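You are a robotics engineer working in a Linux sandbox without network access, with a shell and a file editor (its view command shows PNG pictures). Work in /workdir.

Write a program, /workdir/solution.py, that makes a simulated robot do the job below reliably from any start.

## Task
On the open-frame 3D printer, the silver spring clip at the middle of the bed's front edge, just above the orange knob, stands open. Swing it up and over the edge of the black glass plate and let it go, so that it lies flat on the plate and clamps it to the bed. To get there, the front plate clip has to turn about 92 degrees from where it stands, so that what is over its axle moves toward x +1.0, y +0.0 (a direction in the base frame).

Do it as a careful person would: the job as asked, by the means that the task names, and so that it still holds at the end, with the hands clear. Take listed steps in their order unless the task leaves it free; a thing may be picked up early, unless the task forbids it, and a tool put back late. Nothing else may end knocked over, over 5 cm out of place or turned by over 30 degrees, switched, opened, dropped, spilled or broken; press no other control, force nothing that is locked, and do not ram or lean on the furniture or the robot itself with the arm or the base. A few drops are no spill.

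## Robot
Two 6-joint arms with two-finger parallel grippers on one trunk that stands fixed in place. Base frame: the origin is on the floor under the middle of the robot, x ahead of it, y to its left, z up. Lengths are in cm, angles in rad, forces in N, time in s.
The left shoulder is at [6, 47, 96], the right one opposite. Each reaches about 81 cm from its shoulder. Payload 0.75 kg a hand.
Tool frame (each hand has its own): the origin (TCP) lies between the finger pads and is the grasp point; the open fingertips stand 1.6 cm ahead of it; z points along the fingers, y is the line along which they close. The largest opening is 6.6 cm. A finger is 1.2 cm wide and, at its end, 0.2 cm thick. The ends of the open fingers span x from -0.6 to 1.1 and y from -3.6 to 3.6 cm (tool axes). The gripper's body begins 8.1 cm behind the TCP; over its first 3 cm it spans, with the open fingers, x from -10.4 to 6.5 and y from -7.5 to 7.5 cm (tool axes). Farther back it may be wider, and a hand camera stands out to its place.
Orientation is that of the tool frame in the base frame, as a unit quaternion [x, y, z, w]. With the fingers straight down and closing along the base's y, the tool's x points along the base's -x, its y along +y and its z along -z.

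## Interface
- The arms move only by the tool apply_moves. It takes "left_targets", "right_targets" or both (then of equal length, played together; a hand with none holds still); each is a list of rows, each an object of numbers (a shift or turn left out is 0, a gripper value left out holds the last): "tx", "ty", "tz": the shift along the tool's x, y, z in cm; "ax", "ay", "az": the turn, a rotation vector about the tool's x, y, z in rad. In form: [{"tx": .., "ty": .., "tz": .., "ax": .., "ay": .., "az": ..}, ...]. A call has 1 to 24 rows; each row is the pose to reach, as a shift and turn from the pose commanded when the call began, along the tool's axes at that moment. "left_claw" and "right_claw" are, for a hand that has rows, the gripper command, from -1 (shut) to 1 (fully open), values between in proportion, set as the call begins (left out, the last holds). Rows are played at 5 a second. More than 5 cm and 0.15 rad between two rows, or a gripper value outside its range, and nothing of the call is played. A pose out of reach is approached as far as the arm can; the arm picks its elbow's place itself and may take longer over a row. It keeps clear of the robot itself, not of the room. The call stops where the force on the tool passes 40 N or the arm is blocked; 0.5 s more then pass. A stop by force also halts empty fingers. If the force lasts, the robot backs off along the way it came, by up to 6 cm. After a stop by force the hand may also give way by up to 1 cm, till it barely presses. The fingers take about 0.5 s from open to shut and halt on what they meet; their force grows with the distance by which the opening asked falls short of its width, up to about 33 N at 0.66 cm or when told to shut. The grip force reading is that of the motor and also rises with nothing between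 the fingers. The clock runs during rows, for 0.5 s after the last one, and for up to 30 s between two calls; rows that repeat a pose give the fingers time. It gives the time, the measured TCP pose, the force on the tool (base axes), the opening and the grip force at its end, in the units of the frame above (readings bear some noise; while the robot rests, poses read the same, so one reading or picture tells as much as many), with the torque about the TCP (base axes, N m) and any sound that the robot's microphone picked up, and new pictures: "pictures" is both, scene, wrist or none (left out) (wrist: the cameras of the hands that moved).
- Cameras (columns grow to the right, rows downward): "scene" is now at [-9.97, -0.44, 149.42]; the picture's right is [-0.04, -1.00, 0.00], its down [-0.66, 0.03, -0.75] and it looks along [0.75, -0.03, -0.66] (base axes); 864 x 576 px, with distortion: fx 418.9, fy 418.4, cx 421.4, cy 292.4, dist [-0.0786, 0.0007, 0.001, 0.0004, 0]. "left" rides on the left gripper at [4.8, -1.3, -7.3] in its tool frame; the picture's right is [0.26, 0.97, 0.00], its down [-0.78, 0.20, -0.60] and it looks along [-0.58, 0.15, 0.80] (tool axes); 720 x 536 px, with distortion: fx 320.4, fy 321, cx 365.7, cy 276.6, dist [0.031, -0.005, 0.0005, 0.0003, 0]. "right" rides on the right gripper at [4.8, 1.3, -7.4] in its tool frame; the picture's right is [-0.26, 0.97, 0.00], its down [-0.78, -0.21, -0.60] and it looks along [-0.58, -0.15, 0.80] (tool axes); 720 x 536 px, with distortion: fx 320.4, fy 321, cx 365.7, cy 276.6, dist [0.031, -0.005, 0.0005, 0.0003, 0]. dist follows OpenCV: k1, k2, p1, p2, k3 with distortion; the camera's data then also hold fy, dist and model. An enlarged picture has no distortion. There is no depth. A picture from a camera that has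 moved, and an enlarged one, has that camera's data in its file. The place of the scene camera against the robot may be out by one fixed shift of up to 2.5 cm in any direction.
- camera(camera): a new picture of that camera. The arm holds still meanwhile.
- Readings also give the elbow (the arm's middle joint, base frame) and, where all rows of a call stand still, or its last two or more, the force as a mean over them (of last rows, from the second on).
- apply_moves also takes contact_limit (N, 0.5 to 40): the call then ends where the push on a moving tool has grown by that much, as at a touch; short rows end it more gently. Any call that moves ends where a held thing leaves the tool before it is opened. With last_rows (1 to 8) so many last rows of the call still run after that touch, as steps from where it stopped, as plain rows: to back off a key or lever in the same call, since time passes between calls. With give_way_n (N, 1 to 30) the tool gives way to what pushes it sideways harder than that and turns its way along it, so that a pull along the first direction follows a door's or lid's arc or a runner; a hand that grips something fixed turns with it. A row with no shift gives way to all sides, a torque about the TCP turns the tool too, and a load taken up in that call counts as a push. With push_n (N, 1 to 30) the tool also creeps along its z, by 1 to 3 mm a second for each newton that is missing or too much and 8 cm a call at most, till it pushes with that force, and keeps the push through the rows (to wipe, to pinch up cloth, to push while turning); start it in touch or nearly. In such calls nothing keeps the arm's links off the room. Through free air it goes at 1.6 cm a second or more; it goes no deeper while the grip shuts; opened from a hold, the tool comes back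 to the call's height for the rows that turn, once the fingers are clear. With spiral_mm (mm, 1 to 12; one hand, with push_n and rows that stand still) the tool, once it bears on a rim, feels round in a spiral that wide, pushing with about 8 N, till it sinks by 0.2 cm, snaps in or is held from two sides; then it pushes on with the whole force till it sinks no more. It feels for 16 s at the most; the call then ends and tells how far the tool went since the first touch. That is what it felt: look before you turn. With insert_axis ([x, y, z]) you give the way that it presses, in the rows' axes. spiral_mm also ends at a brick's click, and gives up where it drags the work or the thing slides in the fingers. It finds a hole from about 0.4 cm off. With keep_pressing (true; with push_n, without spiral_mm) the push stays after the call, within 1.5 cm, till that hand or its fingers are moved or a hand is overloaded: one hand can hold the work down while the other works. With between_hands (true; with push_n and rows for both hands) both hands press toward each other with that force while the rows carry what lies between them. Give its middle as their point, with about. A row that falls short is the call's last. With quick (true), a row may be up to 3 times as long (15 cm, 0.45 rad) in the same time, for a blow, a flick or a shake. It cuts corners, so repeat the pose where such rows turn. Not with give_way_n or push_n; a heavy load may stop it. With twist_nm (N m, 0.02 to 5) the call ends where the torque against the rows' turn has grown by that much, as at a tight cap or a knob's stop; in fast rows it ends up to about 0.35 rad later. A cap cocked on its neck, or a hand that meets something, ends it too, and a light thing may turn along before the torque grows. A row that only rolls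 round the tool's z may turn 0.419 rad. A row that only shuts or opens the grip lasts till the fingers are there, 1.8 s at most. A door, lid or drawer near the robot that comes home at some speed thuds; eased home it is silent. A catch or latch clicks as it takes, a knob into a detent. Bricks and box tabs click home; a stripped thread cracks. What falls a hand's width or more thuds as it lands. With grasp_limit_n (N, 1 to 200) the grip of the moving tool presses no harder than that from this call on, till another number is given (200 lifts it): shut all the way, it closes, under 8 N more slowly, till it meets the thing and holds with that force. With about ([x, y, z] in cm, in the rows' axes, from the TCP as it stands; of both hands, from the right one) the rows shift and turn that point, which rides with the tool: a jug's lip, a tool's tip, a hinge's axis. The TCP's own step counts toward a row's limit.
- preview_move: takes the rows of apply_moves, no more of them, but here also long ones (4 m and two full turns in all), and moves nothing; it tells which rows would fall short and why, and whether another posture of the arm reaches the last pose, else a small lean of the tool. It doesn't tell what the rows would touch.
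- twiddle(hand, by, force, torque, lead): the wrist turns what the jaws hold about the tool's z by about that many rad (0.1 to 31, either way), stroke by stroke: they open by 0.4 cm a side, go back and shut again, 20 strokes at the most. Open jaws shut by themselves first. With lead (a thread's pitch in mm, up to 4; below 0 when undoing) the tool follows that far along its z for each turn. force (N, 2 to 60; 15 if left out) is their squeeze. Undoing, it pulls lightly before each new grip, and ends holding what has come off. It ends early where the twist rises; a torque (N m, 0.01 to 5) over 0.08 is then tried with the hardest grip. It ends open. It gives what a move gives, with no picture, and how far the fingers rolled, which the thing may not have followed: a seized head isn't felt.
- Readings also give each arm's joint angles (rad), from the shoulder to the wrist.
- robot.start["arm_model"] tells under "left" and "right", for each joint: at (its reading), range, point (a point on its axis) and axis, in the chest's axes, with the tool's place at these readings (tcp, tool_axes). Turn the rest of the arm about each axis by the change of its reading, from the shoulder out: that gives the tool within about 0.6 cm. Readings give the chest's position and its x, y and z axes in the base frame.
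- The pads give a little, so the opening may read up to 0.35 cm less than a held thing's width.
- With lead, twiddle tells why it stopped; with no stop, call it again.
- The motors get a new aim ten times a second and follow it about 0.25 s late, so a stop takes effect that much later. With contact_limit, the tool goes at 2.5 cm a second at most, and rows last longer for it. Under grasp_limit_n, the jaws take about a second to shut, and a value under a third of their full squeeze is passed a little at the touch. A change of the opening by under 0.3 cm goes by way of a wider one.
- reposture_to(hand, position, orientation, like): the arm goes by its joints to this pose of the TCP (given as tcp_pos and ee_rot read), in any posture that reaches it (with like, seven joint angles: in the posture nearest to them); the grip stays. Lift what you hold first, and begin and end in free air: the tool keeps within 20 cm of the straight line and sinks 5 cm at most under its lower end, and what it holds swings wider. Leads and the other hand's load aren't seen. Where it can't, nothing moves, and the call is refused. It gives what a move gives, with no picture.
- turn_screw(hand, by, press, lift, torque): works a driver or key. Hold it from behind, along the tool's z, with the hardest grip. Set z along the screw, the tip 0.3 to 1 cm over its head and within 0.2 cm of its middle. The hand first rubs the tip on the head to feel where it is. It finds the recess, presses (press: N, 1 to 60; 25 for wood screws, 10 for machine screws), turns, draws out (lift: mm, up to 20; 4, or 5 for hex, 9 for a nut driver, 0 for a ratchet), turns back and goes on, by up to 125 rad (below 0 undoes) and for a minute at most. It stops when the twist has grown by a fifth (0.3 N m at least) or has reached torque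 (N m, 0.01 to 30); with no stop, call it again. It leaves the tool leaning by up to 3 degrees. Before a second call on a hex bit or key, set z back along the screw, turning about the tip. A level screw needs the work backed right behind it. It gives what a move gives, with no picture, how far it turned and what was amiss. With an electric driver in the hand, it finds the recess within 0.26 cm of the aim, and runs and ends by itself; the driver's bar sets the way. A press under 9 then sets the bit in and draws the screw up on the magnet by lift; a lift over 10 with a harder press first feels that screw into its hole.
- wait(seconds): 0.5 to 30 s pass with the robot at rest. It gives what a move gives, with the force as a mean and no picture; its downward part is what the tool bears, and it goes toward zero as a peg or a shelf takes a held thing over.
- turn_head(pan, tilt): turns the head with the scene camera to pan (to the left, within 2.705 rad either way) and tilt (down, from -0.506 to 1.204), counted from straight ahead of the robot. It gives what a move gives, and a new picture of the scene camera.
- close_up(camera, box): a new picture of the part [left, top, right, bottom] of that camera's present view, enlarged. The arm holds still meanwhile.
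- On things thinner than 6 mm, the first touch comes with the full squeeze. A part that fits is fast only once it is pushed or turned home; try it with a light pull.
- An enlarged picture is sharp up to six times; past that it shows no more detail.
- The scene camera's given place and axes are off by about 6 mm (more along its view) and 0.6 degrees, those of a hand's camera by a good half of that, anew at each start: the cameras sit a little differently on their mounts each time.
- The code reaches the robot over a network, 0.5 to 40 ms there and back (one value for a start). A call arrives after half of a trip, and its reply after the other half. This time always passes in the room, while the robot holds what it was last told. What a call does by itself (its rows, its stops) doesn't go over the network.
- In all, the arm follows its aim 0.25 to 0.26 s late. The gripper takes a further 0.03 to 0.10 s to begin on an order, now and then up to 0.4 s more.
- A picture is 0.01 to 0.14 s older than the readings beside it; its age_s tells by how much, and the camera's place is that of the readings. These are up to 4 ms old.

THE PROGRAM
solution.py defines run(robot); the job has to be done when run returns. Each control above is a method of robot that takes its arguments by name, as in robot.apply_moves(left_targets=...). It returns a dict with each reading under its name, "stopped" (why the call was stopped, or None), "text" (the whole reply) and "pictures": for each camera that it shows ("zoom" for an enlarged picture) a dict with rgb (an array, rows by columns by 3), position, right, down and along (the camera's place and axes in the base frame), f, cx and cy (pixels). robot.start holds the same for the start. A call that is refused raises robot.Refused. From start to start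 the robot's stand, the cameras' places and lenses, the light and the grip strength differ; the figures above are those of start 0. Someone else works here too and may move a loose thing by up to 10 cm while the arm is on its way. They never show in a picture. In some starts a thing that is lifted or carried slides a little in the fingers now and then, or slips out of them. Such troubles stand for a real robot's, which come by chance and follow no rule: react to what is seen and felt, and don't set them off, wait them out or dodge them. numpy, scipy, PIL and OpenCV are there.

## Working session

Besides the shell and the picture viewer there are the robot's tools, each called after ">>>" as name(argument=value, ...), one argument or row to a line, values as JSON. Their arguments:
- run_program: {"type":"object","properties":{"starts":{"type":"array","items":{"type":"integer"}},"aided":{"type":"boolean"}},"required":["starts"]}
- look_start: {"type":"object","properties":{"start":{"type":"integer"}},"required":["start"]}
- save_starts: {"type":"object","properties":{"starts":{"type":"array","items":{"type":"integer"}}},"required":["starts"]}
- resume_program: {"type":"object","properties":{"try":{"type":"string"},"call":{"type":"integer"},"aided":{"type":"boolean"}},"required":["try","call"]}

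Start 0 reads:
clock: 0.0
left_tcp_pos: [26.58, 11.59, 116.8]
left_ee_rot: [0.001, 1.0, 0.004, -0.004]
left_force: [-0.4, 0.0, 0.1]
left_wrist_torque: [-0.02, -0.08, 0.03]
left_gripper_width: 6.63
left_gripper_force: 0.0
left_joint angles: [1.044, 0.302, 0.0, 0.787, 0.002, 2.065, 1.04]
left_elbow: [13.45, 34.37, 122.89]
right_tcp_pos: [30.02, -47.02, 115.79]
right_ee_rot: [0.002, 1.0, 0.0, -0.004]
right_force: [-0.7, -1.2, -0.5]
right_wrist_torque: [0.01, -0.02, 0.01]
right_gripper_width: 6.56
right_gripper_force: 0.0
right_joint angles: [0.0, -0.335, 0.0, 1.585, 0.0, 1.901, 0.002]
right_elbow: [1.57, -46.9, 126.33]
chest position: [-0.01, 0.0, 96.01]
chest axes: [[1.0, 0.0, 0.0], [0.0, 1.0, 0.0], [0.0, 0.0, 1.0]]
head pan, tilt: [-0.04, 0.719]
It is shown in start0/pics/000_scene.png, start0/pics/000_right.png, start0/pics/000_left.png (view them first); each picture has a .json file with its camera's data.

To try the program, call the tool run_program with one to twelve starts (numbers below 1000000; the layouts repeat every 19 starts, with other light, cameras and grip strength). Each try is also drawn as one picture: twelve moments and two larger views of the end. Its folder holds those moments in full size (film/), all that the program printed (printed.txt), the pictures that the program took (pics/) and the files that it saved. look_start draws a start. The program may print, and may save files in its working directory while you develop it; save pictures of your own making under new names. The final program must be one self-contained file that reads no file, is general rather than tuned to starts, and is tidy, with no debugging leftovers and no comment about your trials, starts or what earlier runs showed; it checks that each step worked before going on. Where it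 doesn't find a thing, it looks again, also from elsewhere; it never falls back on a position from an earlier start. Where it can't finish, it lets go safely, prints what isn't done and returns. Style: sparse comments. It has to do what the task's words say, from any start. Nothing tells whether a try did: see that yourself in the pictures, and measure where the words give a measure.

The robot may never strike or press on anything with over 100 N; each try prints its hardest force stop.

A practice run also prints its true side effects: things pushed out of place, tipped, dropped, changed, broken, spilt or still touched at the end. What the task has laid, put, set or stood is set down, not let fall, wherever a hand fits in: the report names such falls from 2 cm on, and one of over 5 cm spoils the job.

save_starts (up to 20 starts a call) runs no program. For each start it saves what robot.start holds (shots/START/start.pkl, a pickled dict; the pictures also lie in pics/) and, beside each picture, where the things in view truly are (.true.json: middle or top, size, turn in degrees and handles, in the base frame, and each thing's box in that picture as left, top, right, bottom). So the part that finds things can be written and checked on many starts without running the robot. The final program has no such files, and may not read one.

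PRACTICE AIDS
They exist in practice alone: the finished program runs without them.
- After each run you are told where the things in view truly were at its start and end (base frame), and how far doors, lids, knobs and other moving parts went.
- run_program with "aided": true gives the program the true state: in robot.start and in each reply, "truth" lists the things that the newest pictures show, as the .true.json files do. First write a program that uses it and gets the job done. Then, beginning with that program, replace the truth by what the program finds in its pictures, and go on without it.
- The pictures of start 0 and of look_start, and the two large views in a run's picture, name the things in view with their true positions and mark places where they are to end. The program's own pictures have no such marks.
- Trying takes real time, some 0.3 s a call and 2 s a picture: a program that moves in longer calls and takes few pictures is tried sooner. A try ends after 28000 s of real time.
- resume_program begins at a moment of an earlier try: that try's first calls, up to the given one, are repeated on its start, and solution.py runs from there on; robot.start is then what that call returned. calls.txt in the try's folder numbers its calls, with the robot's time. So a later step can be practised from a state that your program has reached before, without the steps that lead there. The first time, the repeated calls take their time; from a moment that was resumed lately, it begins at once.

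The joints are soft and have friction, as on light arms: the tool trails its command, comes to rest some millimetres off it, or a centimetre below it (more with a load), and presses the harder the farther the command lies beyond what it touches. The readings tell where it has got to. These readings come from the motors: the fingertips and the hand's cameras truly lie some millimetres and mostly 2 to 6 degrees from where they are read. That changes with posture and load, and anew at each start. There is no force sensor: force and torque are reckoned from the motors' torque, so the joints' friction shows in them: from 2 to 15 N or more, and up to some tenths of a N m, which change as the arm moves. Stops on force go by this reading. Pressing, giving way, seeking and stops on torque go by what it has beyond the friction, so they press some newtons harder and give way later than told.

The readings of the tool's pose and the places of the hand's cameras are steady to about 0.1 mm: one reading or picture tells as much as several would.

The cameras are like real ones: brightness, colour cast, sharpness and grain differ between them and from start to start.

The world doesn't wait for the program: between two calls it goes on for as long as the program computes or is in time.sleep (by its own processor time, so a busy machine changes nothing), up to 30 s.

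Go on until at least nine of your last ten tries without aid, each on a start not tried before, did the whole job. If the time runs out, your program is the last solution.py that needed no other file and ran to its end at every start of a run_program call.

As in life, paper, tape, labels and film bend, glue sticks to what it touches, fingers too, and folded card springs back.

```bash
cd /workdir; ls -laR . | head -50; cat start0/pics/*.json; nproc; free -g
```

```text
.:
total 16
drwxr-xr-x  4 agent agent 4096 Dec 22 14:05 .
drwxr-xr-x 22 root  root  4096 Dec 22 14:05 ..
drwxr-xr-x  2 agent agent 4096 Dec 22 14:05 pics
drwxr-xr-x  3 agent agent 4096 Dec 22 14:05 start0

./pics:
total 8
drwxr-xr-x 2 agent agent 4096 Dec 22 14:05 .
drwxr-xr-x 4 agent agent 4096 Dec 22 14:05 ..

./start0:
total 12
drwxr-xr-x 3 agent agent 4096 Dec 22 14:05 .
drwxr-xr-x 4 agent agent 4096 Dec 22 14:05 ..
drwxr-xr-x 2 agent agent 4096 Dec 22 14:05 pics

./start0/pics:
total 1552
drwxr-xr-x 2 agent agent   4096 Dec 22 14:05 .
drwxr-xr-x 3 agent agent   4096 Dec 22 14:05 ..
-rw-r--r-- 1 agent agent    271 Jan  1  1970 000_left.json
-rw-r--r-- 1 agent agent 443683 Jan  1  1970 000_left.png
-rw-r--r-- 1 agent agent    275 Jan  1  1970 000_right.json
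-rw-r--r-- 1 agent agent 439771 Jan  1  1970 000_right.png
-rw-r--r-- 1 agent agent    273 Jan  1  1970 000_scene.json
-rw-r--r-- 1 agent agent 677153 Jan  1  1970 000_scene.png
{"position": [21.77, 10.31, 124.23], "right": [-0.2529, 0.9675, 0.0103], "down": [0.7803, 0.1976, 0.5934], "along": [0.572, 0.1581, -0.8049], "f": 320.4, "cx": 365.7, "cy": 276.6, "fy": 321.0, "dist": [0.031, -0.005, 0.0005, 0.0003, 0], "model": "radial", "age_s": 0.024}{"position": [25.21, -45.65, 123.19], "right": [0.2596, 0.9657, -0.0016], "down": [0.7791, -0.2084, 0.5912], "along": [0.5706, -0.1548, -0.8065], "f": 320.4, "cx": 365.7, "cy": 276.6, "fy": 321.0, "dist": [0.031, -0.005, 0.0005, 0.0003, 0], "model": "radial", "age_s": 0.035}{"position": [-9.97, -0.44, 149.42], "right": [-0.0404, -0.9992, 0.0], "down": [-0.6585, 0.0266, -0.7521], "along": [0.7515, -0.0304, -0.6591], "f": 418.9, "cx": 421.4, "cy": 292.4, "fy": 418.4, "dist": [-0.0786, 0.0007, 0.001, 0.0004, 0], "model": "radial", "age_s": 0.04}2
               total        used        free      shared  buff/cache   available
Mem:               3           0           3           0           0           3
Swap:              0           0           0
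```

View /workdir/start0/pics/000_scene.png

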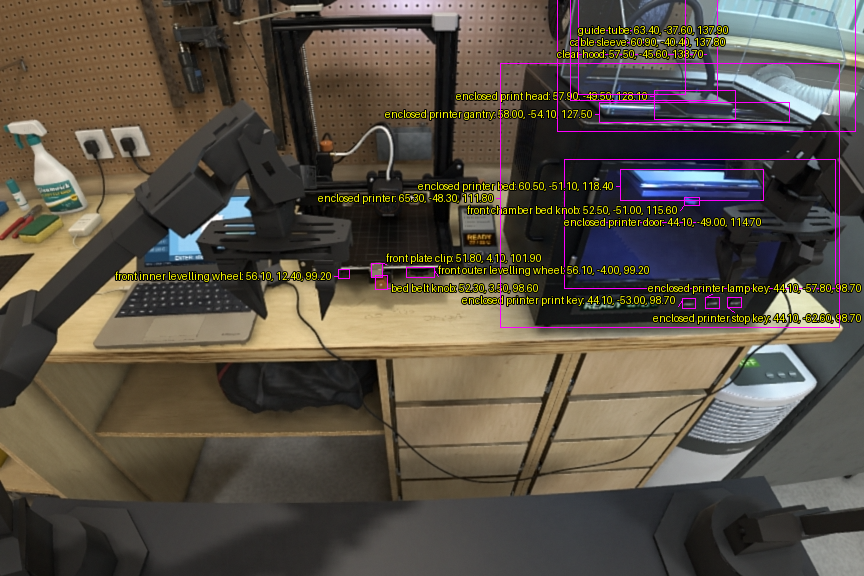

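View /workdir/start0/pics/000_right.png

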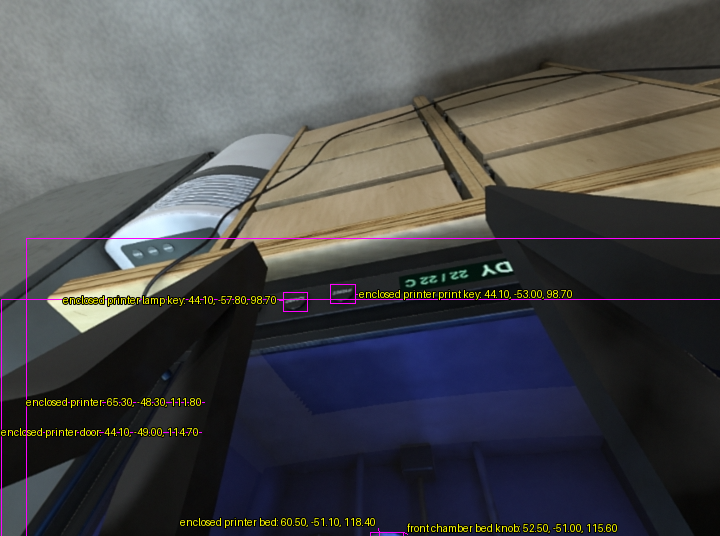

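View /workdir/start0/pics/000_left.png

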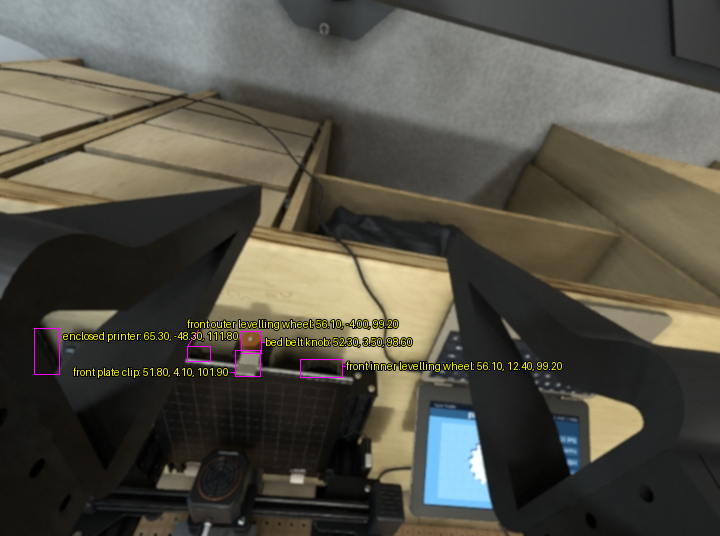

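>>> save_starts(
  starts=[0,1,2,3,4,5,6,7,8,9,10,11,12,13,14,15,16,17,18],
)

```text
shots/0: start.pkl, pics/000_scene.true.json, pics/000_right.true.json, pics/000_left.true.json
shots/1: start.pkl, pics/000_scene.true.json, pics/000_right.true.json, pics/000_left.true.json
shots/2: start.pkl, pics/000_scene.true.json, pics/000_right.true.json, pics/000_left.true.json
shots/3: start.pkl, pics/000_scene.true.json, pics/000_right.true.json, pics/000_left.true.json
shots/4: start.pkl, pics/000_scene.true.json, pics/000_right.true.json, pics/000_left.true.json
shots/5: start.pkl, pics/000_scene.true.json, pics/000_right.true.json, pics/000_left.true.json
shots/6: start.pkl, pics/000_scene.true.json, pics/000_right.true.json, pics/000_left.true.json
shots/7: start.pkl, pics/000_scene.true.json, pics/000_right.true.json, pics/000_left.true.json
shots/8: start.pkl, pics/000_scene.true.json, pics/000_right.true.json, pics/000_left.true.json
shots/9: start.pkl, pics/000_scene.true.json, pics/000_right.true.json, pics/000_left.true.json
shots/10: start.pkl, pics/000_scene.true.json, pics/000_right.true.json, pics/000_left.true.json
shots/11: start.pkl, pics/000_scene.true.json, pics/000_right.true.json, pics/000_left.true.json
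shots/12: start.pkl, pics/000_scene.true.json, pics/000_right.true.json, pics/000_left.true.json
shots/13: start.pkl, pics/000_scene.true.json, pics/000_right.true.json, pics/000_left.true.json
shots/14: start.pkl, pics/000_scene.true.json, pics/000_right.true.json, pics/000_left.true.json
shots/15: start.pkl, pics/000_scene.true.json, pics/000_right.true.json, pics/000_left.true.json
shots/16: start.pkl, pics/000_scene.true.json, pics/000_right.true.json, pics/000_left.true.json
shots/17: start.pkl, pics/000_scene.true.json, pics/000_right.true.json, pics/000_left.true.json
shots/18: start.pkl, pics/000_scene.true.json, pics/000_right.true.json, pics/000_left.true.json
```

>>> look_start(
  start=1,
)

```text
clock: 0.0
left_tcp_pos: [30.53, 17.98, 116.79]
left_ee_rot: [0.0, 1.0, 0.004, -0.004]
left_force: [-0.4, -0.2, -1.2]
left_wrist_torque: [-0.01, -0.02, -0.02]
left_gripper_width: 6.6
left_gripper_force: 0.0
left_joint angles: [0.867, 0.166, 0.0, 0.988, 0.002, 2.002, 0.867]
left_elbow: [13.07, 38.72, 124.64]
right_tcp_pos: [30.04, -46.99, 115.79]
right_ee_rot: [-0.001, 1.0, 0.0, -0.004]
right_force: [-0.2, -0.3, -0.7]
right_wrist_torque: [-0.04, 0.04, 0.03]
right_gripper_width: 6.57
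right_gripper_force: 0.1
right_joint angles: [0.0, -0.335, 0.0, 1.585, 0.0, 1.901, -0.002]
right_elbow: [1.44, -46.93, 126.48]
chest position: [0.01, 0.01, 95.99]
chest axes: [[1.0, 0.0, 0.0], [0.0, 1.0, 0.0], [0.0, 0.0, 1.0]]
head pan, tilt: [0.295, 0.85]
pictures: runs/002_start1/pics/000_scene.png, runs/002_start1/pics/000_right.png, runs/002_start1/pics/000_left.png
```

```bash
cd /workdir; ls shots/0 shots/0/pics; cat shots/0/pics/000_scene.true.json; python3 -c "
import pickle
s=pickle.load(open('shots/0/start.pkl','rb'))
for k,v in s.items():
    if k=='pictures':
        for c,p in v.items(): print(c,{a:(b if a!='rgb' else b.shape) for a,b in p.items()})
    else: print(k,':',v)
"; python3 -c "import cv2,scipy,numpy,sys;print(cv2.__version__,scipy.__version__,numpy.__version__,sys.version)"; pip list 2>/dev/null
```

```text
shots/0:
pics
start.pkl

shots/0/pics:
000_left.json
000_left.png
000_left.true.json
000_right.json
000_right.png
000_right.true.json
000_scene.json
000_scene.png
000_scene.true.json
{"time_s": 0.0, "things": [{"name": "front plate clip", "centre": [51.8, 4.1, 101.9], "handles": [[51.6, 4.1, 101.0]], "moves": "turns", "axis": [0.0, -1.0, 0.0], "pivot": [52.3, 4.1, 102.1], "now": 92.0, "shut_open": [-4.0, 100.0], "box": [371, 263, 382, 277]}, {"name": "enclosed printer door", "centre": [44.1, -49.0, 114.7], "handles": [[41.8, -67.6, 114.6]], "moves": "turns", "axis": [0.0, 0.0, -1.0], "pivot": [44.0, -28.5, 112.0], "now": 0.0, "shut_open": [0.0, 115.0], "box": [564, 159, 835, 288]}, {"name": "front chamber bed knob", "centre": [52.5, -51.0, 115.6], "handles": [[52.5, -51.0, 115.6]], "moves": "turns", "axis": [0.0, 0.0, 1.0], "pivot": [52.5, -51.0, 115.6], "now": -0.0, "shut_open": [0.0, 720.0], "box": [684, 197, 699, 205]}, {"name": "enclosed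 printer print key", "centre": [44.1, -53.0, 98.7], "handles": [[43.9, -53.0, 98.7]], "moves": "slides", "axis": [1.0, 0.0, 0.0], "now": -0.0, "shut_open": [0.0, 0.2], "box": [682, 298, 695, 308]}, {"name": "enclosed printer lamp key", "centre": [44.1, -57.8, 98.7], "handles": [[43.9, -57.8, 98.7]], "moves": "slides", "axis": [1.0, 0.0, 0.0], "now": -0.0, "shut_open": [0.0, 0.2], "box": [705, 297, 719, 308]}, {"name": "enclosed printer stop key", "centre": [44.1, -62.6, 98.7], "handles": [[43.9, -62.6, 98.7]], "moves": "slides", "axis": [1.0, 0.0, 0.0], "now": -0.0, "shut_open": [0.0, 0.2], "box": [727, 297, 741, 307]}, {"name": "enclosed print head", "centre": [57.9, -49.5, 128.1], "moves": "slides", "axis": [0.0, -1.0, 0.0], "now": 0.0, "shut_open": [-8.0, 5.0], "box": [654, 90, 735, 119]}, {"name": "enclosed printer bed", "centre": [60.5, -51.1, 118.4], "moves": "slides", "axis": [0.0, 0.0, -1.0], "now": 0.0, "shut_open": [-3.0, 13.5], "box": [620, 169, 763, 200]}, {"name": "enclosed printer gantry", "centre": [58.0, -54.1, 127.5], "moves": "slides", "axis": [1.0, 0.0, 0.0], "now": -0.0, "shut_open": [-4.5, 3.5], "box": [599, 102, 789, 122]}, {"name": "bed belt knob", "centre": [52.3, 3.5, 98.6], "handles": [[52.3, 3.5, 98.6]], "moves": "turns", "axis": [1.0, 0.0, 0.0], "pivot": [53.2, 3.5, 98.6], "now": 0.0, "shut_open": [0.0, 720.0], "box": [375, 275, 387, 289]}, {"name": "enclosed printer", "centre": [65.3, -48.3, 111.8], "size": [53.6, 41.5, 39.7], "yaw": -90.0, "tilt": 0, "foot_top_z": [92.0, 131.7], "box": [500, 63, 839, 327]}, {"name": "front inner levelling wheel", "centre": [56.1, 12.4, 99.2], "handles": [[56.1, 12.4, 99.2]], "moves": "turns", "axis": [0.0, 0.0, 1.0], "pivot": [56.1, 12.4, 99.7], "now": 0.0, "shut_open": [0.0, 720.0], "box": [338, 269, 349, 278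]}, {"name": "clear hood", "centre": [57.5, -45.6, 138.7], "size": [33.2, 21.2, 15.2], "yaw": -90.0, "tilt": 0, "foot_top_z": [131.1, 146.3], "box": [557, -25, 855, 131]}, {"name": "front outer levelling wheel", "centre": [56.1, -4.0, 99.2], "handles": [[56.1, -4.0, 99.2]], "moves": "turns", "axis": [0.0, 0.0, 1.0], "pivot": [56.1, -4.0, 99.7], "now": 0.0, "shut_open": [0.0, 720.0], "box": [406, 267, 434, 277]}, {"name": "cable sleeve", "centre": [60.9, -40.4, 137.8], "corners": [[65.9, -31.2, 129.8], [65.9, -31.2, 129.8], [57.5, -50.1, 133.0], [57.5, -50.1, 133.0]], "top_z": 144.9, "box": [570, -15, 717, 100]}, {"name": "guide tube", "centre": [63.4, -37.6, 137.9], "corners": [[66.7, -32.9, 131.6], [66.3, -32.8, 139.6], [59.3, -46.5, 132.9], [59.5, -46.5, 131.3]], "top_z": 144.5, "box": [578, -8, 685, 94]}]}stopped : None
text : clock: 0.0
left_tcp_pos: [26.58, 11.59, 116.8]
left_ee_rot: [0.001, 1.0, 0.004, -0.004]
left_force: [-0.4, 0.0, 0.1]
left_wrist_torque: [-0.02, -0.08, 0.03]
left_gripper_width: 6.63
left_gripper_force: 0.0
left_joint angles: [1.044, 0.302, 0.0, 0.787, 0.002, 2.065, 1.04]
left_elbow: [13.45, 34.37, 122.89]
right_tcp_pos: [30.02, -47.02, 115.79]
right_ee_rot: [0.002, 1.0, 0.0, -0.004]
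right_force: [-0.7, -1.2, -0.5]
right_wrist_torque: [0.01, -0.02, 0.01]
right_gripper_width: 6.56
right_gripper_force: 0.0
right_joint angles: [0.0, -0.335, 0.0, 1.585, 0.0, 1.901, 0.002]
right_elbow: [1.57, -46.9, 126.33]
chest position: [-0.01, 0.0, 96.01]
chest axes: [[1.0, 0.0, 0.0], [0.0, 1.0, 0.0], [0.0, 0.0, 1.0]]
head pan, tilt: [-0.04, 0.719]
clock : 0.0
left_tcp_pos : [26.58, 11.59, 116.8]
left_ee_rot : [0.001, 1.0, 0.004, -0.004]
left_force : [-0.4, 0.0, 0.1]
left_wrist_torque : [-0.02, -0.08, 0.03]
left_gripper_width : 6.63
left_gripper_force : 0.0
left_joint angles : [1.044, 0.302, 0.0, 0.787, 0.002, 2.065, 1.04]
left_elbow : [13.45, 34.37, 122.89]
right_tcp_pos : [30.02, -47.02, 115.79]
right_ee_rot : [0.002, 1.0, 0.0, -0.004]
right_force : [-0.7, -1.2, -0.5]
right_wrist_torque : [0.01, -0.02, 0.01]
right_gripper_width : 6.56
right_gripper_force : 0.0
right_joint angles : [0.0, -0.335, 0.0, 1.585, 0.0, 1.901, 0.002]
right_elbow : [1.57, -46.9, 126.33]
chest position : [-0.01, 0.0, 96.01]
chest axes : [[1.0, 0.0, 0.0], [0.0, 1.0, 0.0], [0.0, 0.0, 1.0]]
head pan, tilt : [-0.04, 0.719]
scene {'position': array([ -9.97,  -0.44, 149.42]), 'right': array([-0.0404, -0.9992,  0.    ]), 'down': array([-0.6585,  0.0266, -0.7521]), 'along': array([ 0.7515, -0.0304, -0.6591]), 'f': 418.9, 'cx': 421.4, 'cy': 292.4, 'fy': 418.4, 'dist': array([-0.0786,  0.0007,  0.001 ,  0.0004,  0.    ]), 'model': 'radial', 'age_s': 0.04, 'rgb': (576, 864, 3)}
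right {'position': array([ 25.21, -45.65, 123.19]), 'right': array([ 0.2596,  0.9657, -0.0016]), 'down': array([ 0.7791, -0.2084,  0.5912]), 'along': array([ 0.5706, -0.1548, -0.8065]), 'f': 320.4, 'cx': 365.7, 'cy': 276.6, 'fy': 321.0, 'dist': array([ 0.031 , -0.005 ,  0.0005,  0.0003,  0.    ]), 'model': 'radial', 'age_s': 0.035, 'rgb': (536, 720, 3)}
left {'position': array([ 21.77,  10.31, 124.23]), 'right': array([-0.2529,  0.9675,  0.0103]), 'down': array([0.7803, 0.1976, 0.5934]), 'along': array([ 0.572 ,  0.1581, -0.8049]), 'f': 320.4, 'cx': 365.7, 'cy': 276.6, 'fy': 321.0, 'dist': array([ 0.031 , -0.005 ,  0.0005,  0.0003,  0.    ]), 'model': 'radial', 'age_s': 0.024, 'rgb': (536, 720, 3)}
arm_model : {'left': {'at': [1.04318, 0.30229, 0.00017, 0.78662, 0.00262, 2.06507, 1.04091], 'range': [[-3.05433, 3.05433], [-1.81514, 1.22173], [0.0, 0.0], [0.03491, 3.10669], [-3.05433, 3.05433], [-1.8326, 2.19911], [-3.05433, 3.05433]], 'point': [[6.0, 47.0, -4.8], [6.0, 47.0, 0.0], [6.0, 47.0, 0.0], [13.36, 34.37, 26.87], [22.28, 19.06, 36.14], [26.74, 11.4, 40.77], [26.66, 11.5, 30.3]], 'axis': [[0.0, 0.0, -1.0], [0.864, 0.5035, 0.0], [0.0, 0.0, 0.0], [0.864, 0.5035, 0.0], [-0.4461, 0.7656, -0.4635], [0.8646, 0.5025, -0.0023], [0.0082, -0.0095, 0.9999]], 'slides': [False, False, False, False, False, False, False], 'tcp': [26.59, 11.59, 20.8], 'tool_axes': [[-1.0, 0.0025, 0.0074], [0.0026, 1.0, 0.0095], [-0.0074, 0.0095, -0.9999]]}, 'right': {'at': [-0.00017, -0.33598, 0.0, 1.58493, 0.0007, 1.90101, 0.00227], 'range': [[-3.05433, 3.05433], [-1.81514, 1.22173], [0.0, 0.0], [0.03491, 3.10669], [-3.05433, 3.05433], [-1.8326, 2.19911], [-3.05433, 3.05433]], 'point': [[6.0, -47.0, -4.81], [6.0, -47.0, 0.0], [6.0, -47.0, 0.0], [1.73, -47.0, 30.29], [20.71, -47.0, 36.61], [30.19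, -47.0, 39.78], [30.1, -47.0, 29.3]], 'axis': [[0.0, 0.0, 1.0], [0.0001, 1.0, 0.0], [0.0, 0.0, 0.0], [0.0001, 1.0, 0.0], [0.9486, -0.0001, 0.3163], [-0.0001, 1.0, 0.0007], [-0.0083, 0.0007, -1.0]], 'slides': [False, False, False, False, False, False, False], 'tcp': [30.03, -46.99, 19.8], 'tool_axes': [[-1.0, 0.0029, 0.0075], [0.0029, 1.0, 0.0007], [-0.0075, 0.0007, -1.0]]}}
4.12.0 1.16.1 2.3.5 3.13.15 (main, Aug  5 2026, 12:25:43) [GCC 15.3.0]
```

View /workdir/runs/002_start1/pics/000_scene.png

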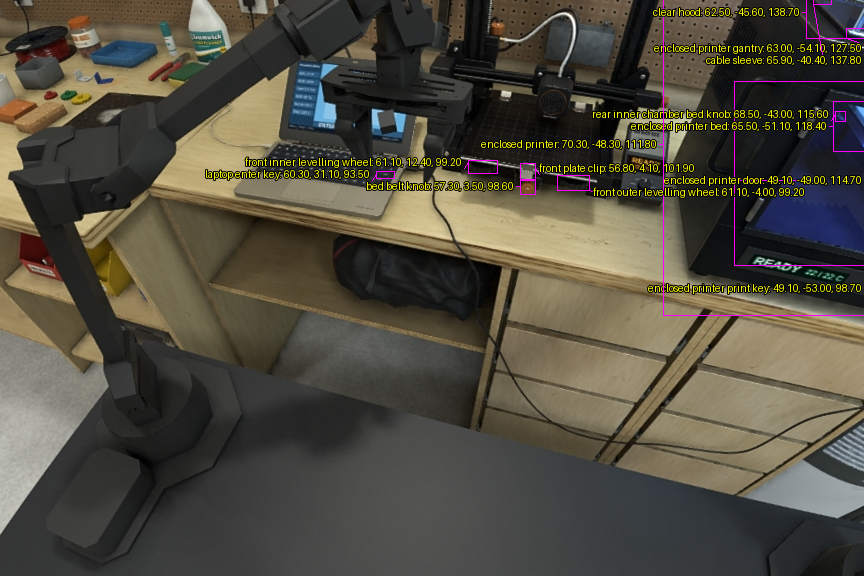

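```bash
cd /workdir; cat > lst.py <<'E'
import pickle,json,numpy as np
for i in range(19):
    s=pickle.load(open(f'shots/{i}/start.pkl','rb'))
    T={}
    for c in ('scene','left','right'):
        for t in json.load(open(f'shots/{i}/pics/000_{c}.true.json'))['things']:
            T.setdefault(t['name'],{})[c]=t
    cl=T.get('front plate clip',{})
    t=next(iter(cl.values()),None)
    k=next(iter(T.get('bed belt knob',{}).values()),None)
    print(i,list(cl),t and (t['centre'],t['pivot'],t['axis'],t['now'],t['handles']),k and k['centre'],s['left_tcp_pos'],s['right_tcp_pos'],s['head pan, tilt'],s['pictures']['scene']['position'])
E
python3 lst.py
python3 -c "
from PIL import Image
W=Image.new('RGB',(4*500,5*333))
for i in range(19):
    W.paste(Image.open(f'shots/{i}/pics/000_scene.png').resize((500,333)),(i%4*500,i//4*333))
W.save('m_scene.png')
"
```

```text
0 ['scene', 'left', 'right'] ([51.8, 4.1, 101.9], [52.3, 4.1, 102.1], [0.0, -1.0, 0.0], 92.0, [[51.6, 4.1, 101.0]]) [52.3, 3.5, 98.6] [26.58, 11.59, 116.8] [30.02, -47.02, 115.79] [-0.04, 0.719] [ -9.97  -0.44 149.42]
1 ['scene', 'left', 'right'] ([56.8, 4.1, 101.9], [57.3, 4.1, 102.1], [0.0, -1.0, 0.0], 92.0, [[56.6, 4.1, 101.0]]) [57.3, 3.5, 98.6] [30.53, 17.98, 116.79] [30.04, -46.99, 115.79] [0.295, 0.85] [-11.27   2.85 148.07]
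2 ['scene', 'left', 'right'] ([46.8, 4.1, 101.9], [47.3, 4.1, 102.1], [0.0, -1.0, 0.0], 92.0, [[46.6, 4.1, 101.0]]) [47.3, 3.5, 98.6] [25.62, 13.69, 116.81] [27.15, -10.19, 116.79] [0.258, 0.819] [-10.95   2.58 148.39]
3 ['scene', 'left', 'right'] ([51.8, 4.1, 101.9], [52.3, 4.1, 102.1], [0.0, -1.0, 0.0], 92.0, [[51.6, 4.1, 101.0]]) [52.3, 3.5, 98.6] [26.19, 12.5, 116.79] [26.86, -10.94, 116.76] [0.405, 0.911] [-12.08   3.71 147.48]
4 ['scene', 'left', 'right'] ([51.8, 9.1, 101.9], [52.3, 9.1, 102.1], [0.0, -1.0, 0.0], 92.0, [[51.6, 9.1, 101.0]]) [52.3, 8.5, 98.6] [25.79, 13.3, 116.86] [30.04, -47.0, 115.84] [-0.014, 0.702] [ -9.86  -0.15 149.6 ]
5 ['scene', 'left', 'right'] ([46.8, 4.1, 101.9], [47.3, 4.1, 102.1], [0.0, -1.0, 0.0], 92.0, [[46.6, 4.1, 101.0]]) [47.3, 3.5, 98.6] [29.57, 19.5, 116.91] [27.19, -10.18, 116.82] [0.012, 0.571] [-9.1800e+00  1.4000e-01  1.5107e+02]
6 ['scene', 'left', 'right'] ([51.8, 4.1, 101.9], [52.3, 4.1, 102.1], [0.0, -1.0, 0.0], 92.0, [[51.6, 4.1, 101.0]]) [52.3, 3.5, 98.6] [25.82, 13.34, 116.78] [27.47, -9.44, 116.81] [-0.023, 0.651] [ -9.57  -0.25 150.17]
7 ['scene', 'left', 'right'] ([51.8, 9.1, 101.9], [52.3, 9.1, 102.1], [0.0, -1.0, 0.0], 92.0, [[51.6, 9.1, 101.0]]) [52.3, 8.5, 98.6] [25.61, 13.72, 116.87] [30.01, -47.02, 115.83] [-0.028, 0.791] [-10.43  -0.3  148.66]
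8 ['scene', 'left', 'right'] ([46.8, 4.1, 101.9], [47.3, 4.1, 102.1], [0.0, -1.0, 0.0], 92.0, [[46.6, 4.1, 101.0]]) [47.3, 3.5, 98.6] [25.56, 13.84, 116.85] [22.82, -64.21, 115.81] [0.262, 0.529] [ -9.4    3.02 151.56]
9 ['scene', 'left', 'right'] ([51.8, 4.1, 101.9], [52.3, 4.1, 102.1], [0.0, -1.0, 0.0], 92.0, [[51.6, 4.1, 101.0]]) [52.3, 3.5, 98.6] [25.76, 13.4, 116.8] [27.77, -8.71, 116.78] [-0.072, 0.649] [ -9.59  -0.79 150.2 ]
10 ['scene', 'left', 'right'] ([51.8, 9.1, 101.9], [52.3, 9.1, 102.1], [0.0, -1.0, 0.0], 92.0, [[51.6, 9.1, 101.0]]) [52.3, 8.5, 98.6] [29.13, 20.21, 116.89] [30.07, -47.01, 115.86] [0.237, 0.768] [-10.56   2.45 148.9 ]
11 ['scene', 'left', 'right'] ([46.8, 4.1, 101.9], [47.3, 4.1, 102.1], [0.0, -1.0, 0.0], 92.0, [[46.6, 4.1, 101.0]]) [47.3, 3.5, 98.6] [26.84, 11.2, 116.85] [27.22, -10.11, 116.8] [0.028, 0.579] [ -9.22   0.32 150.97]
12 ['scene', 'left', 'right'] ([51.8, 4.1, 101.9], [52.3, 4.1, 102.1], [0.0, -1.0, 0.0], 92.0, [[51.6, 4.1, 101.0]]) [52.3, 3.5, 98.6] [29.74, 19.37, 116.83] [26.6, -11.63, 116.87] [-0.094, 0.679] [ -9.78  -1.04 149.86]
13 ['scene', 'left', 'right'] ([56.8, 4.1, 101.9], [57.3, 4.1, 102.1], [0.0, -1.0, 0.0], 92.0, [[56.6, 4.1, 101.0]]) [57.3, 3.5, 98.6] [30.51, 18.04, 116.87] [30.06, -47.04, 115.76] [0.157, 0.506] [ -9.06   1.84 151.83]
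14 ['scene', 'left', 'right'] ([46.8, 4.1, 101.9], [47.3, 4.1, 102.1], [0.0, -1.0, 0.0], 92.0, [[46.6, 4.1, 101.0]]) [47.3, 3.5, 98.6] [26.43, 12.02, 116.88] [22.8, -64.18, 115.78] [-0.204, 0.874] [-11.23  -1.96 147.83]
15 ['scene', 'left', 'right'] ([51.8, 4.1, 101.9], [52.3, 4.1, 102.1], [0.0, -1.0, 0.0], 92.0, [[51.6, 4.1, 101.0]]) [52.3, 3.5, 98.6] [25.68, 13.48, 116.89] [27.61, -8.81, 116.79] [0.216, 0.902] [-11.47   2.04 147.57]
16 ['scene', 'left', 'right'] ([56.8, 4.1, 101.9], [57.3, 4.1, 102.1], [0.0, -1.0, 0.0], 92.0, [[56.6, 4.1, 101.0]]) [57.3, 3.5, 98.6] [26.19, 12.62, 116.85] [27.34, -9.85, 116.84] [-0.258, 0.859] [-11.24  -2.5  147.99]
17 ['scene', 'left', 'right'] ([46.8, 4.1, 101.9], [47.3, 4.1, 102.1], [0.0, -1.0, 0.0], 92.0, [[46.6, 4.1, 101.0]]) [47.3, 3.5, 98.6] [30.31, 18.42, 116.87] [27.55, -9.04, 116.77] [0.431, 0.576] [-10.25   4.8  151.01]
18 ['scene', 'left', 'right'] ([46.8, 4.1, 101.9], [47.3, 4.1, 102.1], [0.0, -1.0, 0.0], 92.0, [[46.6, 4.1, 101.0]]) [47.3, 3.5, 98.6] [26.86, 11.04, 116.81] [22.8, -64.26, 115.76] [0.072, 0.944] [-11.62   0.65 147.17]
```

View /workdir/m_scene.png

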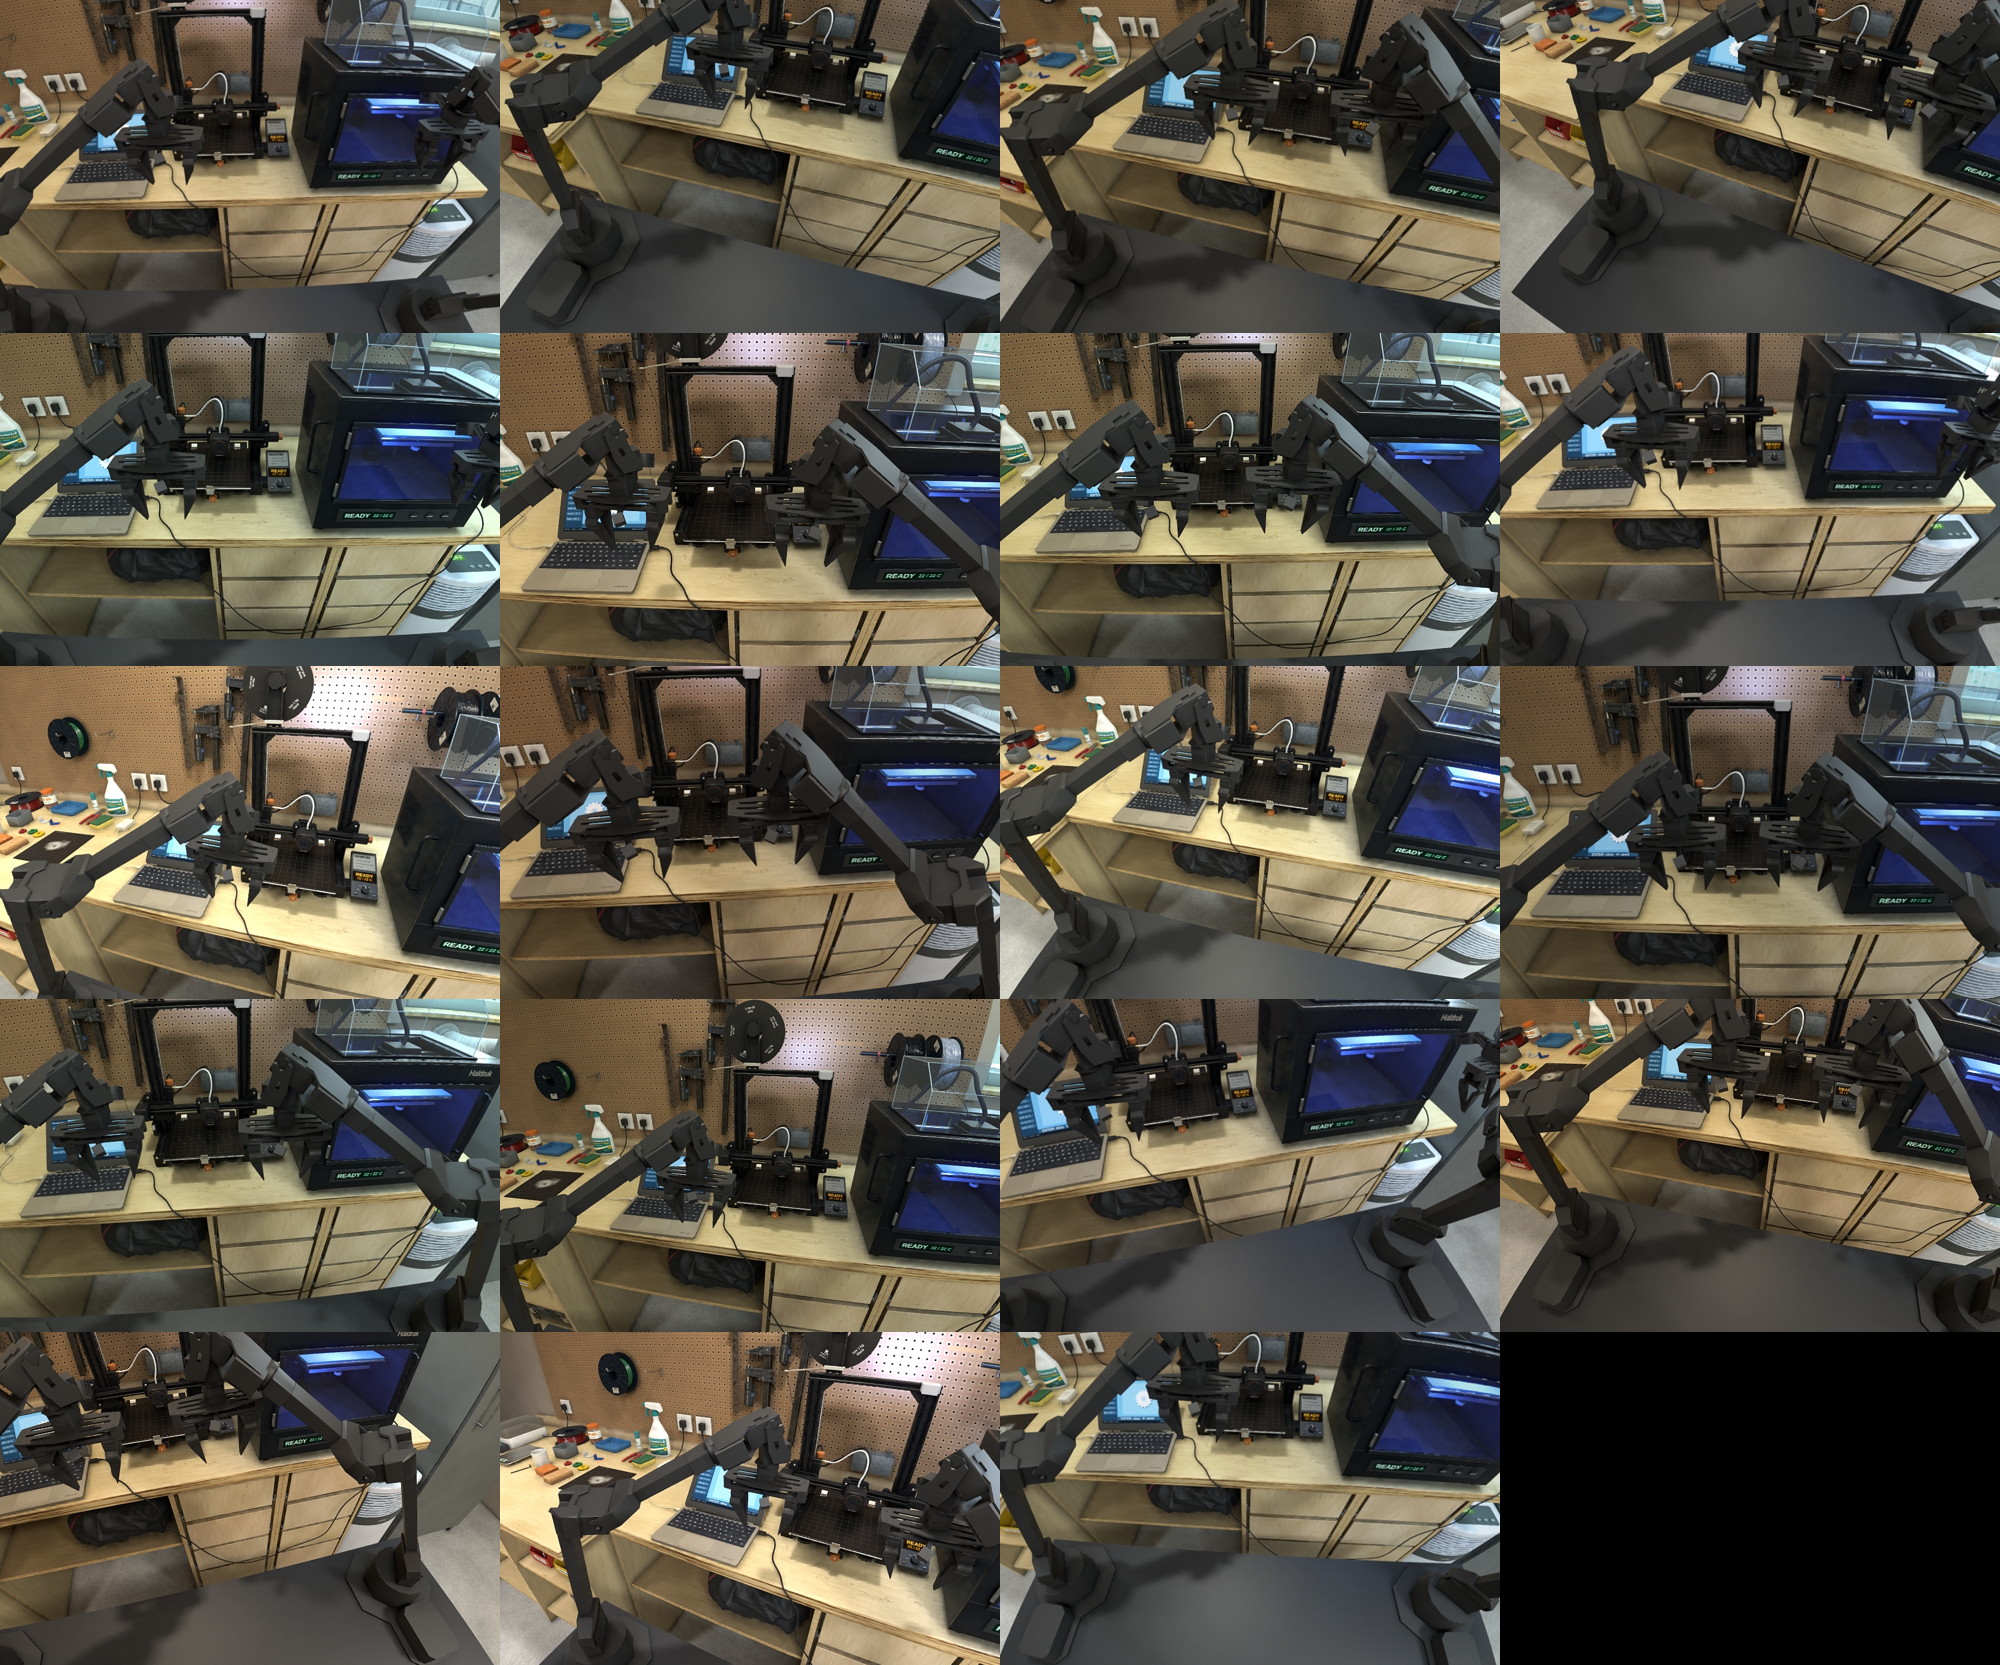

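```bash
cd /workdir; cat > lib.py <<'E'
import numpy as np, cv2
from scipy.spatial.transform import Rotation as Rot

def pose(r, hand):
    return np.array(r[hand+'_tcp_pos'], float), Rot.from_quat(r[hand+'_ee_rot']).as_matrix()

def project(pic, P):
    R=np.array([pic['right'],pic['down'],pic['along']],float)
    q=(np.atleast_2d(P)-pic['position'])@R.T
    K=np.array([[pic['f'],0,pic['cx']],[0,pic.get('fy',pic['f']),pic['cy']],[0,0,1.]])
    d=np.array(pic.get('dist',np.zeros(5)),float)
    return cv2.projectPoints(q,np.zeros(3),np.zeros(3),K,d)[0].reshape(-1,2)

def frame(z, x):
    z=np.array(z,float); z/=np.linalg.norm(z)
    x=np.array(x,float); x=x-z*(x@z); x/=np.linalg.norm(x)
    return np.column_stack([x,np.cross(z,x),z])

class Arm:
    def __init__(s, robot, hand):
        s.robot=robot; s.hand=hand; s.r=robot.start
        s.p,s.R=pose(s.r,hand)
    def rows(s,p,R,step=4.0,turn=0.13):
        d=s.R.T@(np.array(p)-s.p); w=Rot.from_matrix(s.R.T@R).as_rotvec()
        n=int(max(1,np.ceil(np.linalg.norm(d)/step),np.ceil(np.linalg.norm(w)/turn)))
        return [dict(zip(('tx','ty','tz','ax','ay','az'),map(float,np.r_[d,w]*(k+1)/n))) for k in range(n)]
    def go(s,p,R=None,claw=None,step=4.0,hold=0,**kw):
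        R=s.R if R is None else R
        rows=s.rows(p,R,step)
        if len(rows)+hold>24:
            s.go((s.p+p)/2,s.R@Rot.from_rotvec(Rot.from_matrix(s.R.T@R).as_rotvec()/2).as_matrix(),claw,step)
            return s.go(p,R,claw,step,hold,**kw)
        rows+=[rows[-1]]*hold
        a={s.hand+'_targets':rows}
        if claw is not None: a[s.hand+'_claw']=claw
        s.r=s.robot.apply_moves(**a,**kw)
        s.p,s.R=np.array(p,float),R
        pm,Rm=pose(s.r,s.hand)
        print('go',np.round(p,2),'->',pm,'rot err',np.round(np.degrees(Rot.from_matrix(Rm@R.T).as_rotvec()),1),'F',s.r[s.hand+'_force'],'w',s.r[s.hand+'_gripper_width'],s.r['stopped'])
        return s.r
E
cat > body.py <<'E'
def run(robot):
    T={t['name']:t for t in robot.start['truth']}
    P=np.array(T['front plate clip']['pivot'])
    u,v=project(robot.start['pictures']['scene'],P)[0]
    r=robot.close_up(camera='scene',box=[int(u-72),int(v-48),int(u+72),int(v+48)])
    print({k:v for k,v in r['pictures']['zoom'].items() if k!='rgb'},r['pictures']['zoom']['rgb'].shape)
    print(r['text'])
    a=Arm(robot,'left')
    for (z,x,off) in [([1,0,-1],[0,0,-1],[-12,0,6]),([1,0,-1],[0,0,1],[-12,0,6]),([1,0,0],[0,0,1],[-12,0,6]),([1,-1,-0.5],[0,0,1],[-12,0,6])]:
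        R=frame(z,x)
        print(robot.preview_move(left_targets=a.rows(P+off,R,100,3.2))['text'])
E
cat lib.py body.py > solution.py
```

```text
(no output)
```

>>> run_program(
  starts=[0],
  aided=true,
)

```text
start 0: the program ran to its end; ended at 0 s after 5 calls; force stops 0; side effects: none; picture: runs/003_start0/film.png
truly, at the start (base frame, cm): front plate clip middle [51.8, 4.1, 101.9], turned to 92.0 degrees (shut -4.0, open 100.0); enclosed printer door middle [44.1, -49.0, 114.7], turned to 0.0 degrees (shut 0.0, open 115.0); front chamber bed knob middle [52.5, -51.0, 115.6], turned to -0.0 degrees (shut 0.0, open 720.0); enclosed printer print key middle [44.1, -53.0, 98.7], slid to -0.0 (shut 0.0, open 0.2); enclosed printer lamp key middle [44.1, -57.8, 98.7], slid to -0.0 (shut 0.0, open 0.2); enclosed printer stop key middle [44.1, -62.6, 98.7], slid to -0.0 (shut 0.0, open 0.2); enclosed print head middle [57.9, -49.5, 128.1], slid to 0.0 (shut -8.0, open 5.0); enclosed printer bed middle [60.5, -51.1, 118.4], slid to 0.0 (shut -3.0, open 13.5); enclosed printer gantry middle [58.0, -54.1, 127.5], slid to -0.0 (shut -4.5, open 3.5); bed belt knob middle [52.3, 3.5, 98.6], turned to 0.0 degrees (shut 0.0, open 720.0); enclosed printer middle [65.3, -48.3, 111.8], turned -90.0 degrees; front inner levelling wheel middle [56.1, 12.4, 99.2], turned to 0.0 degrees (shut 0.0, open 720.0); clear hood middle [57.5, -45.6, 138.7], turned -90.0 degrees; front outer levelling wheel middle [56.1, -4.0, 99.2], turned to 0.0 degrees (shut 0.0, open 720.0); cable sleeve middle [60.9, -40.4, 137.8]; guide tube middle [63.4, -37.6, 137.9]
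truly, at the end (base frame, cm): front plate clip middle [51.8, 4.1, 101.9], turned to 92.0 degrees (shut -4.0, open 100.0); enclosed printer door middle [44.1, -49.0, 114.7], turned to 0.0 degrees (shut 0.0, open 115.0); front chamber bed knob middle [52.5, -51.0, 115.6], turned to -0.0 degrees (shut 0.0, open 720.0); enclosed printer print key middle [44.1, -53.0, 98.7], slid to -0.0 (shut 0.0, open 0.2); enclosed printer lamp key middle [44.1, -57.8, 98.7], slid to -0.0 (shut 0.0, open 0.2); enclosed printer stop key middle [44.1, -62.6, 98.7], slid to -0.0 (shut 0.0, open 0.2); enclosed print head middle [57.9, -49.5, 128.1], slid to 0.0 (shut -8.0, open 5.0); enclosed printer bed middle [60.5, -51.1, 118.4], slid to 0.0 (shut -3.0, open 13.5); enclosed printer gantry middle [58.0, -54.1, 127.5], slid to -0.0 (shut -4.5, open 3.5); bed belt knob middle [52.3, 3.5, 98.6], turned to 0.0 degrees (shut 0.0, open 720.0); enclosed printer middle [65.3, -48.3, 111.8], turned -90.0 degrees; front inner levelling wheel middle [56.1, 12.4, 99.2], turned to 0.0 degrees (shut 0.0, open 720.0); clear hood middle [57.5, -45.6, 138.7], turned -90.0 degrees; front outer levelling wheel middle [56.1, -4.0, 99.2], turned to 0.0 degrees (shut 0.0, open 720.0); cable sleeve middle [60.9, -40.4, 137.8]; guide tube middle [63.4, -37.6, 137.9]
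truly, parts that move: front plate clip turns from -4 (shut) to 100 (open) degrees: 92 at the start, 92 to 92 on the way, 92 at the end; enclosed printer door turns from 0 (shut) to 115 (open) degrees: 0 at the start, 0 to 0 on the way, 0 at the end; front chamber bed knob turns from 0 (shut) to 720 (open) degrees: -0 at the start, -0 to -0 on the way, -0 at the end; enclosed printer print key slides from 0 (shut) to 2 (open) mm: -0 at the start, -0 to -0 on the way, -0 at the end; enclosed printer lamp key slides from 0 (shut) to 2 (open) mm: -0 at the start, -0 to -0 on the way, -0 at the end; enclosed printer stop key slides from 0 (shut) to 2 (open) mm: -0 at the start, -0 to -0 on the way, -0 at the end; enclosed print head slides from -80 (shut) to 50 (open) mm: 0 at the start, 0 to 0 on the way, 0 at the end; enclosed printer bed slides from -30 (shut) to 135 (open) mm: 0 at the start, 0 to 0 on the way, 0 at the end
{'position': array([ -9.97,  -0.44, 149.42]), 'right': array([-0.0404, -0.9992,  0.    ]), 'down': array([-0.6585,  0.0266, -0.7521]), 'along': array([ 0.7515, -0.0304, -0.6591]), 'f': 2488.8, 'cx': 662.8, 'cy': 464.7, 'age_s': 0.023} (576, 864, 3)
5.94 times; it has an f, cx and cy of its own
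every row is in reach
left hand would fall short: row 1 (row 1: joint 5 at its end (1 is at the shoulder); short by 16.3 cm and 2.845 rad; another posture of the arm reaches the last pose)
left hand would fall short: row 1 (row 1: joint 5 at its end (1 is at the shoulder); short by 17.0 cm and 2.985 rad; another posture of the arm reaches the last pose)
left hand would fall short: row 1 (row 1: joint 6 at its end (1 is at the shoulder); short by 1.2 cm and 0.175 rad; another posture of the arm reaches the last pose)
```

```bash
cd /workdir; ls -R runs/003_start0; cat runs/003_start0/calls.txt
```

```text
runs/003_start0:
calls.txt
film
film.png
pics
printed.txt
solution.py

runs/003_start0/film:
00_0s.png
01_0s.png
02_0s.png
03_0s.png
04_0s.png
05_0s.png
06_0s.png
07_0s.png
08_0s.png
09_0s.png
10_0s.png
11_0s.png

runs/003_start0/pics:
000_left.json
000_left.png
000_right.json
000_right.png
000_scene.json
000_scene.png
001_zoom.json
001_zoom.png
1 0.1 s close_up
2 0.1 s preview_move
3 0.1 s preview_move
4 0.1 s preview_move
5 0.1 s preview_move
```

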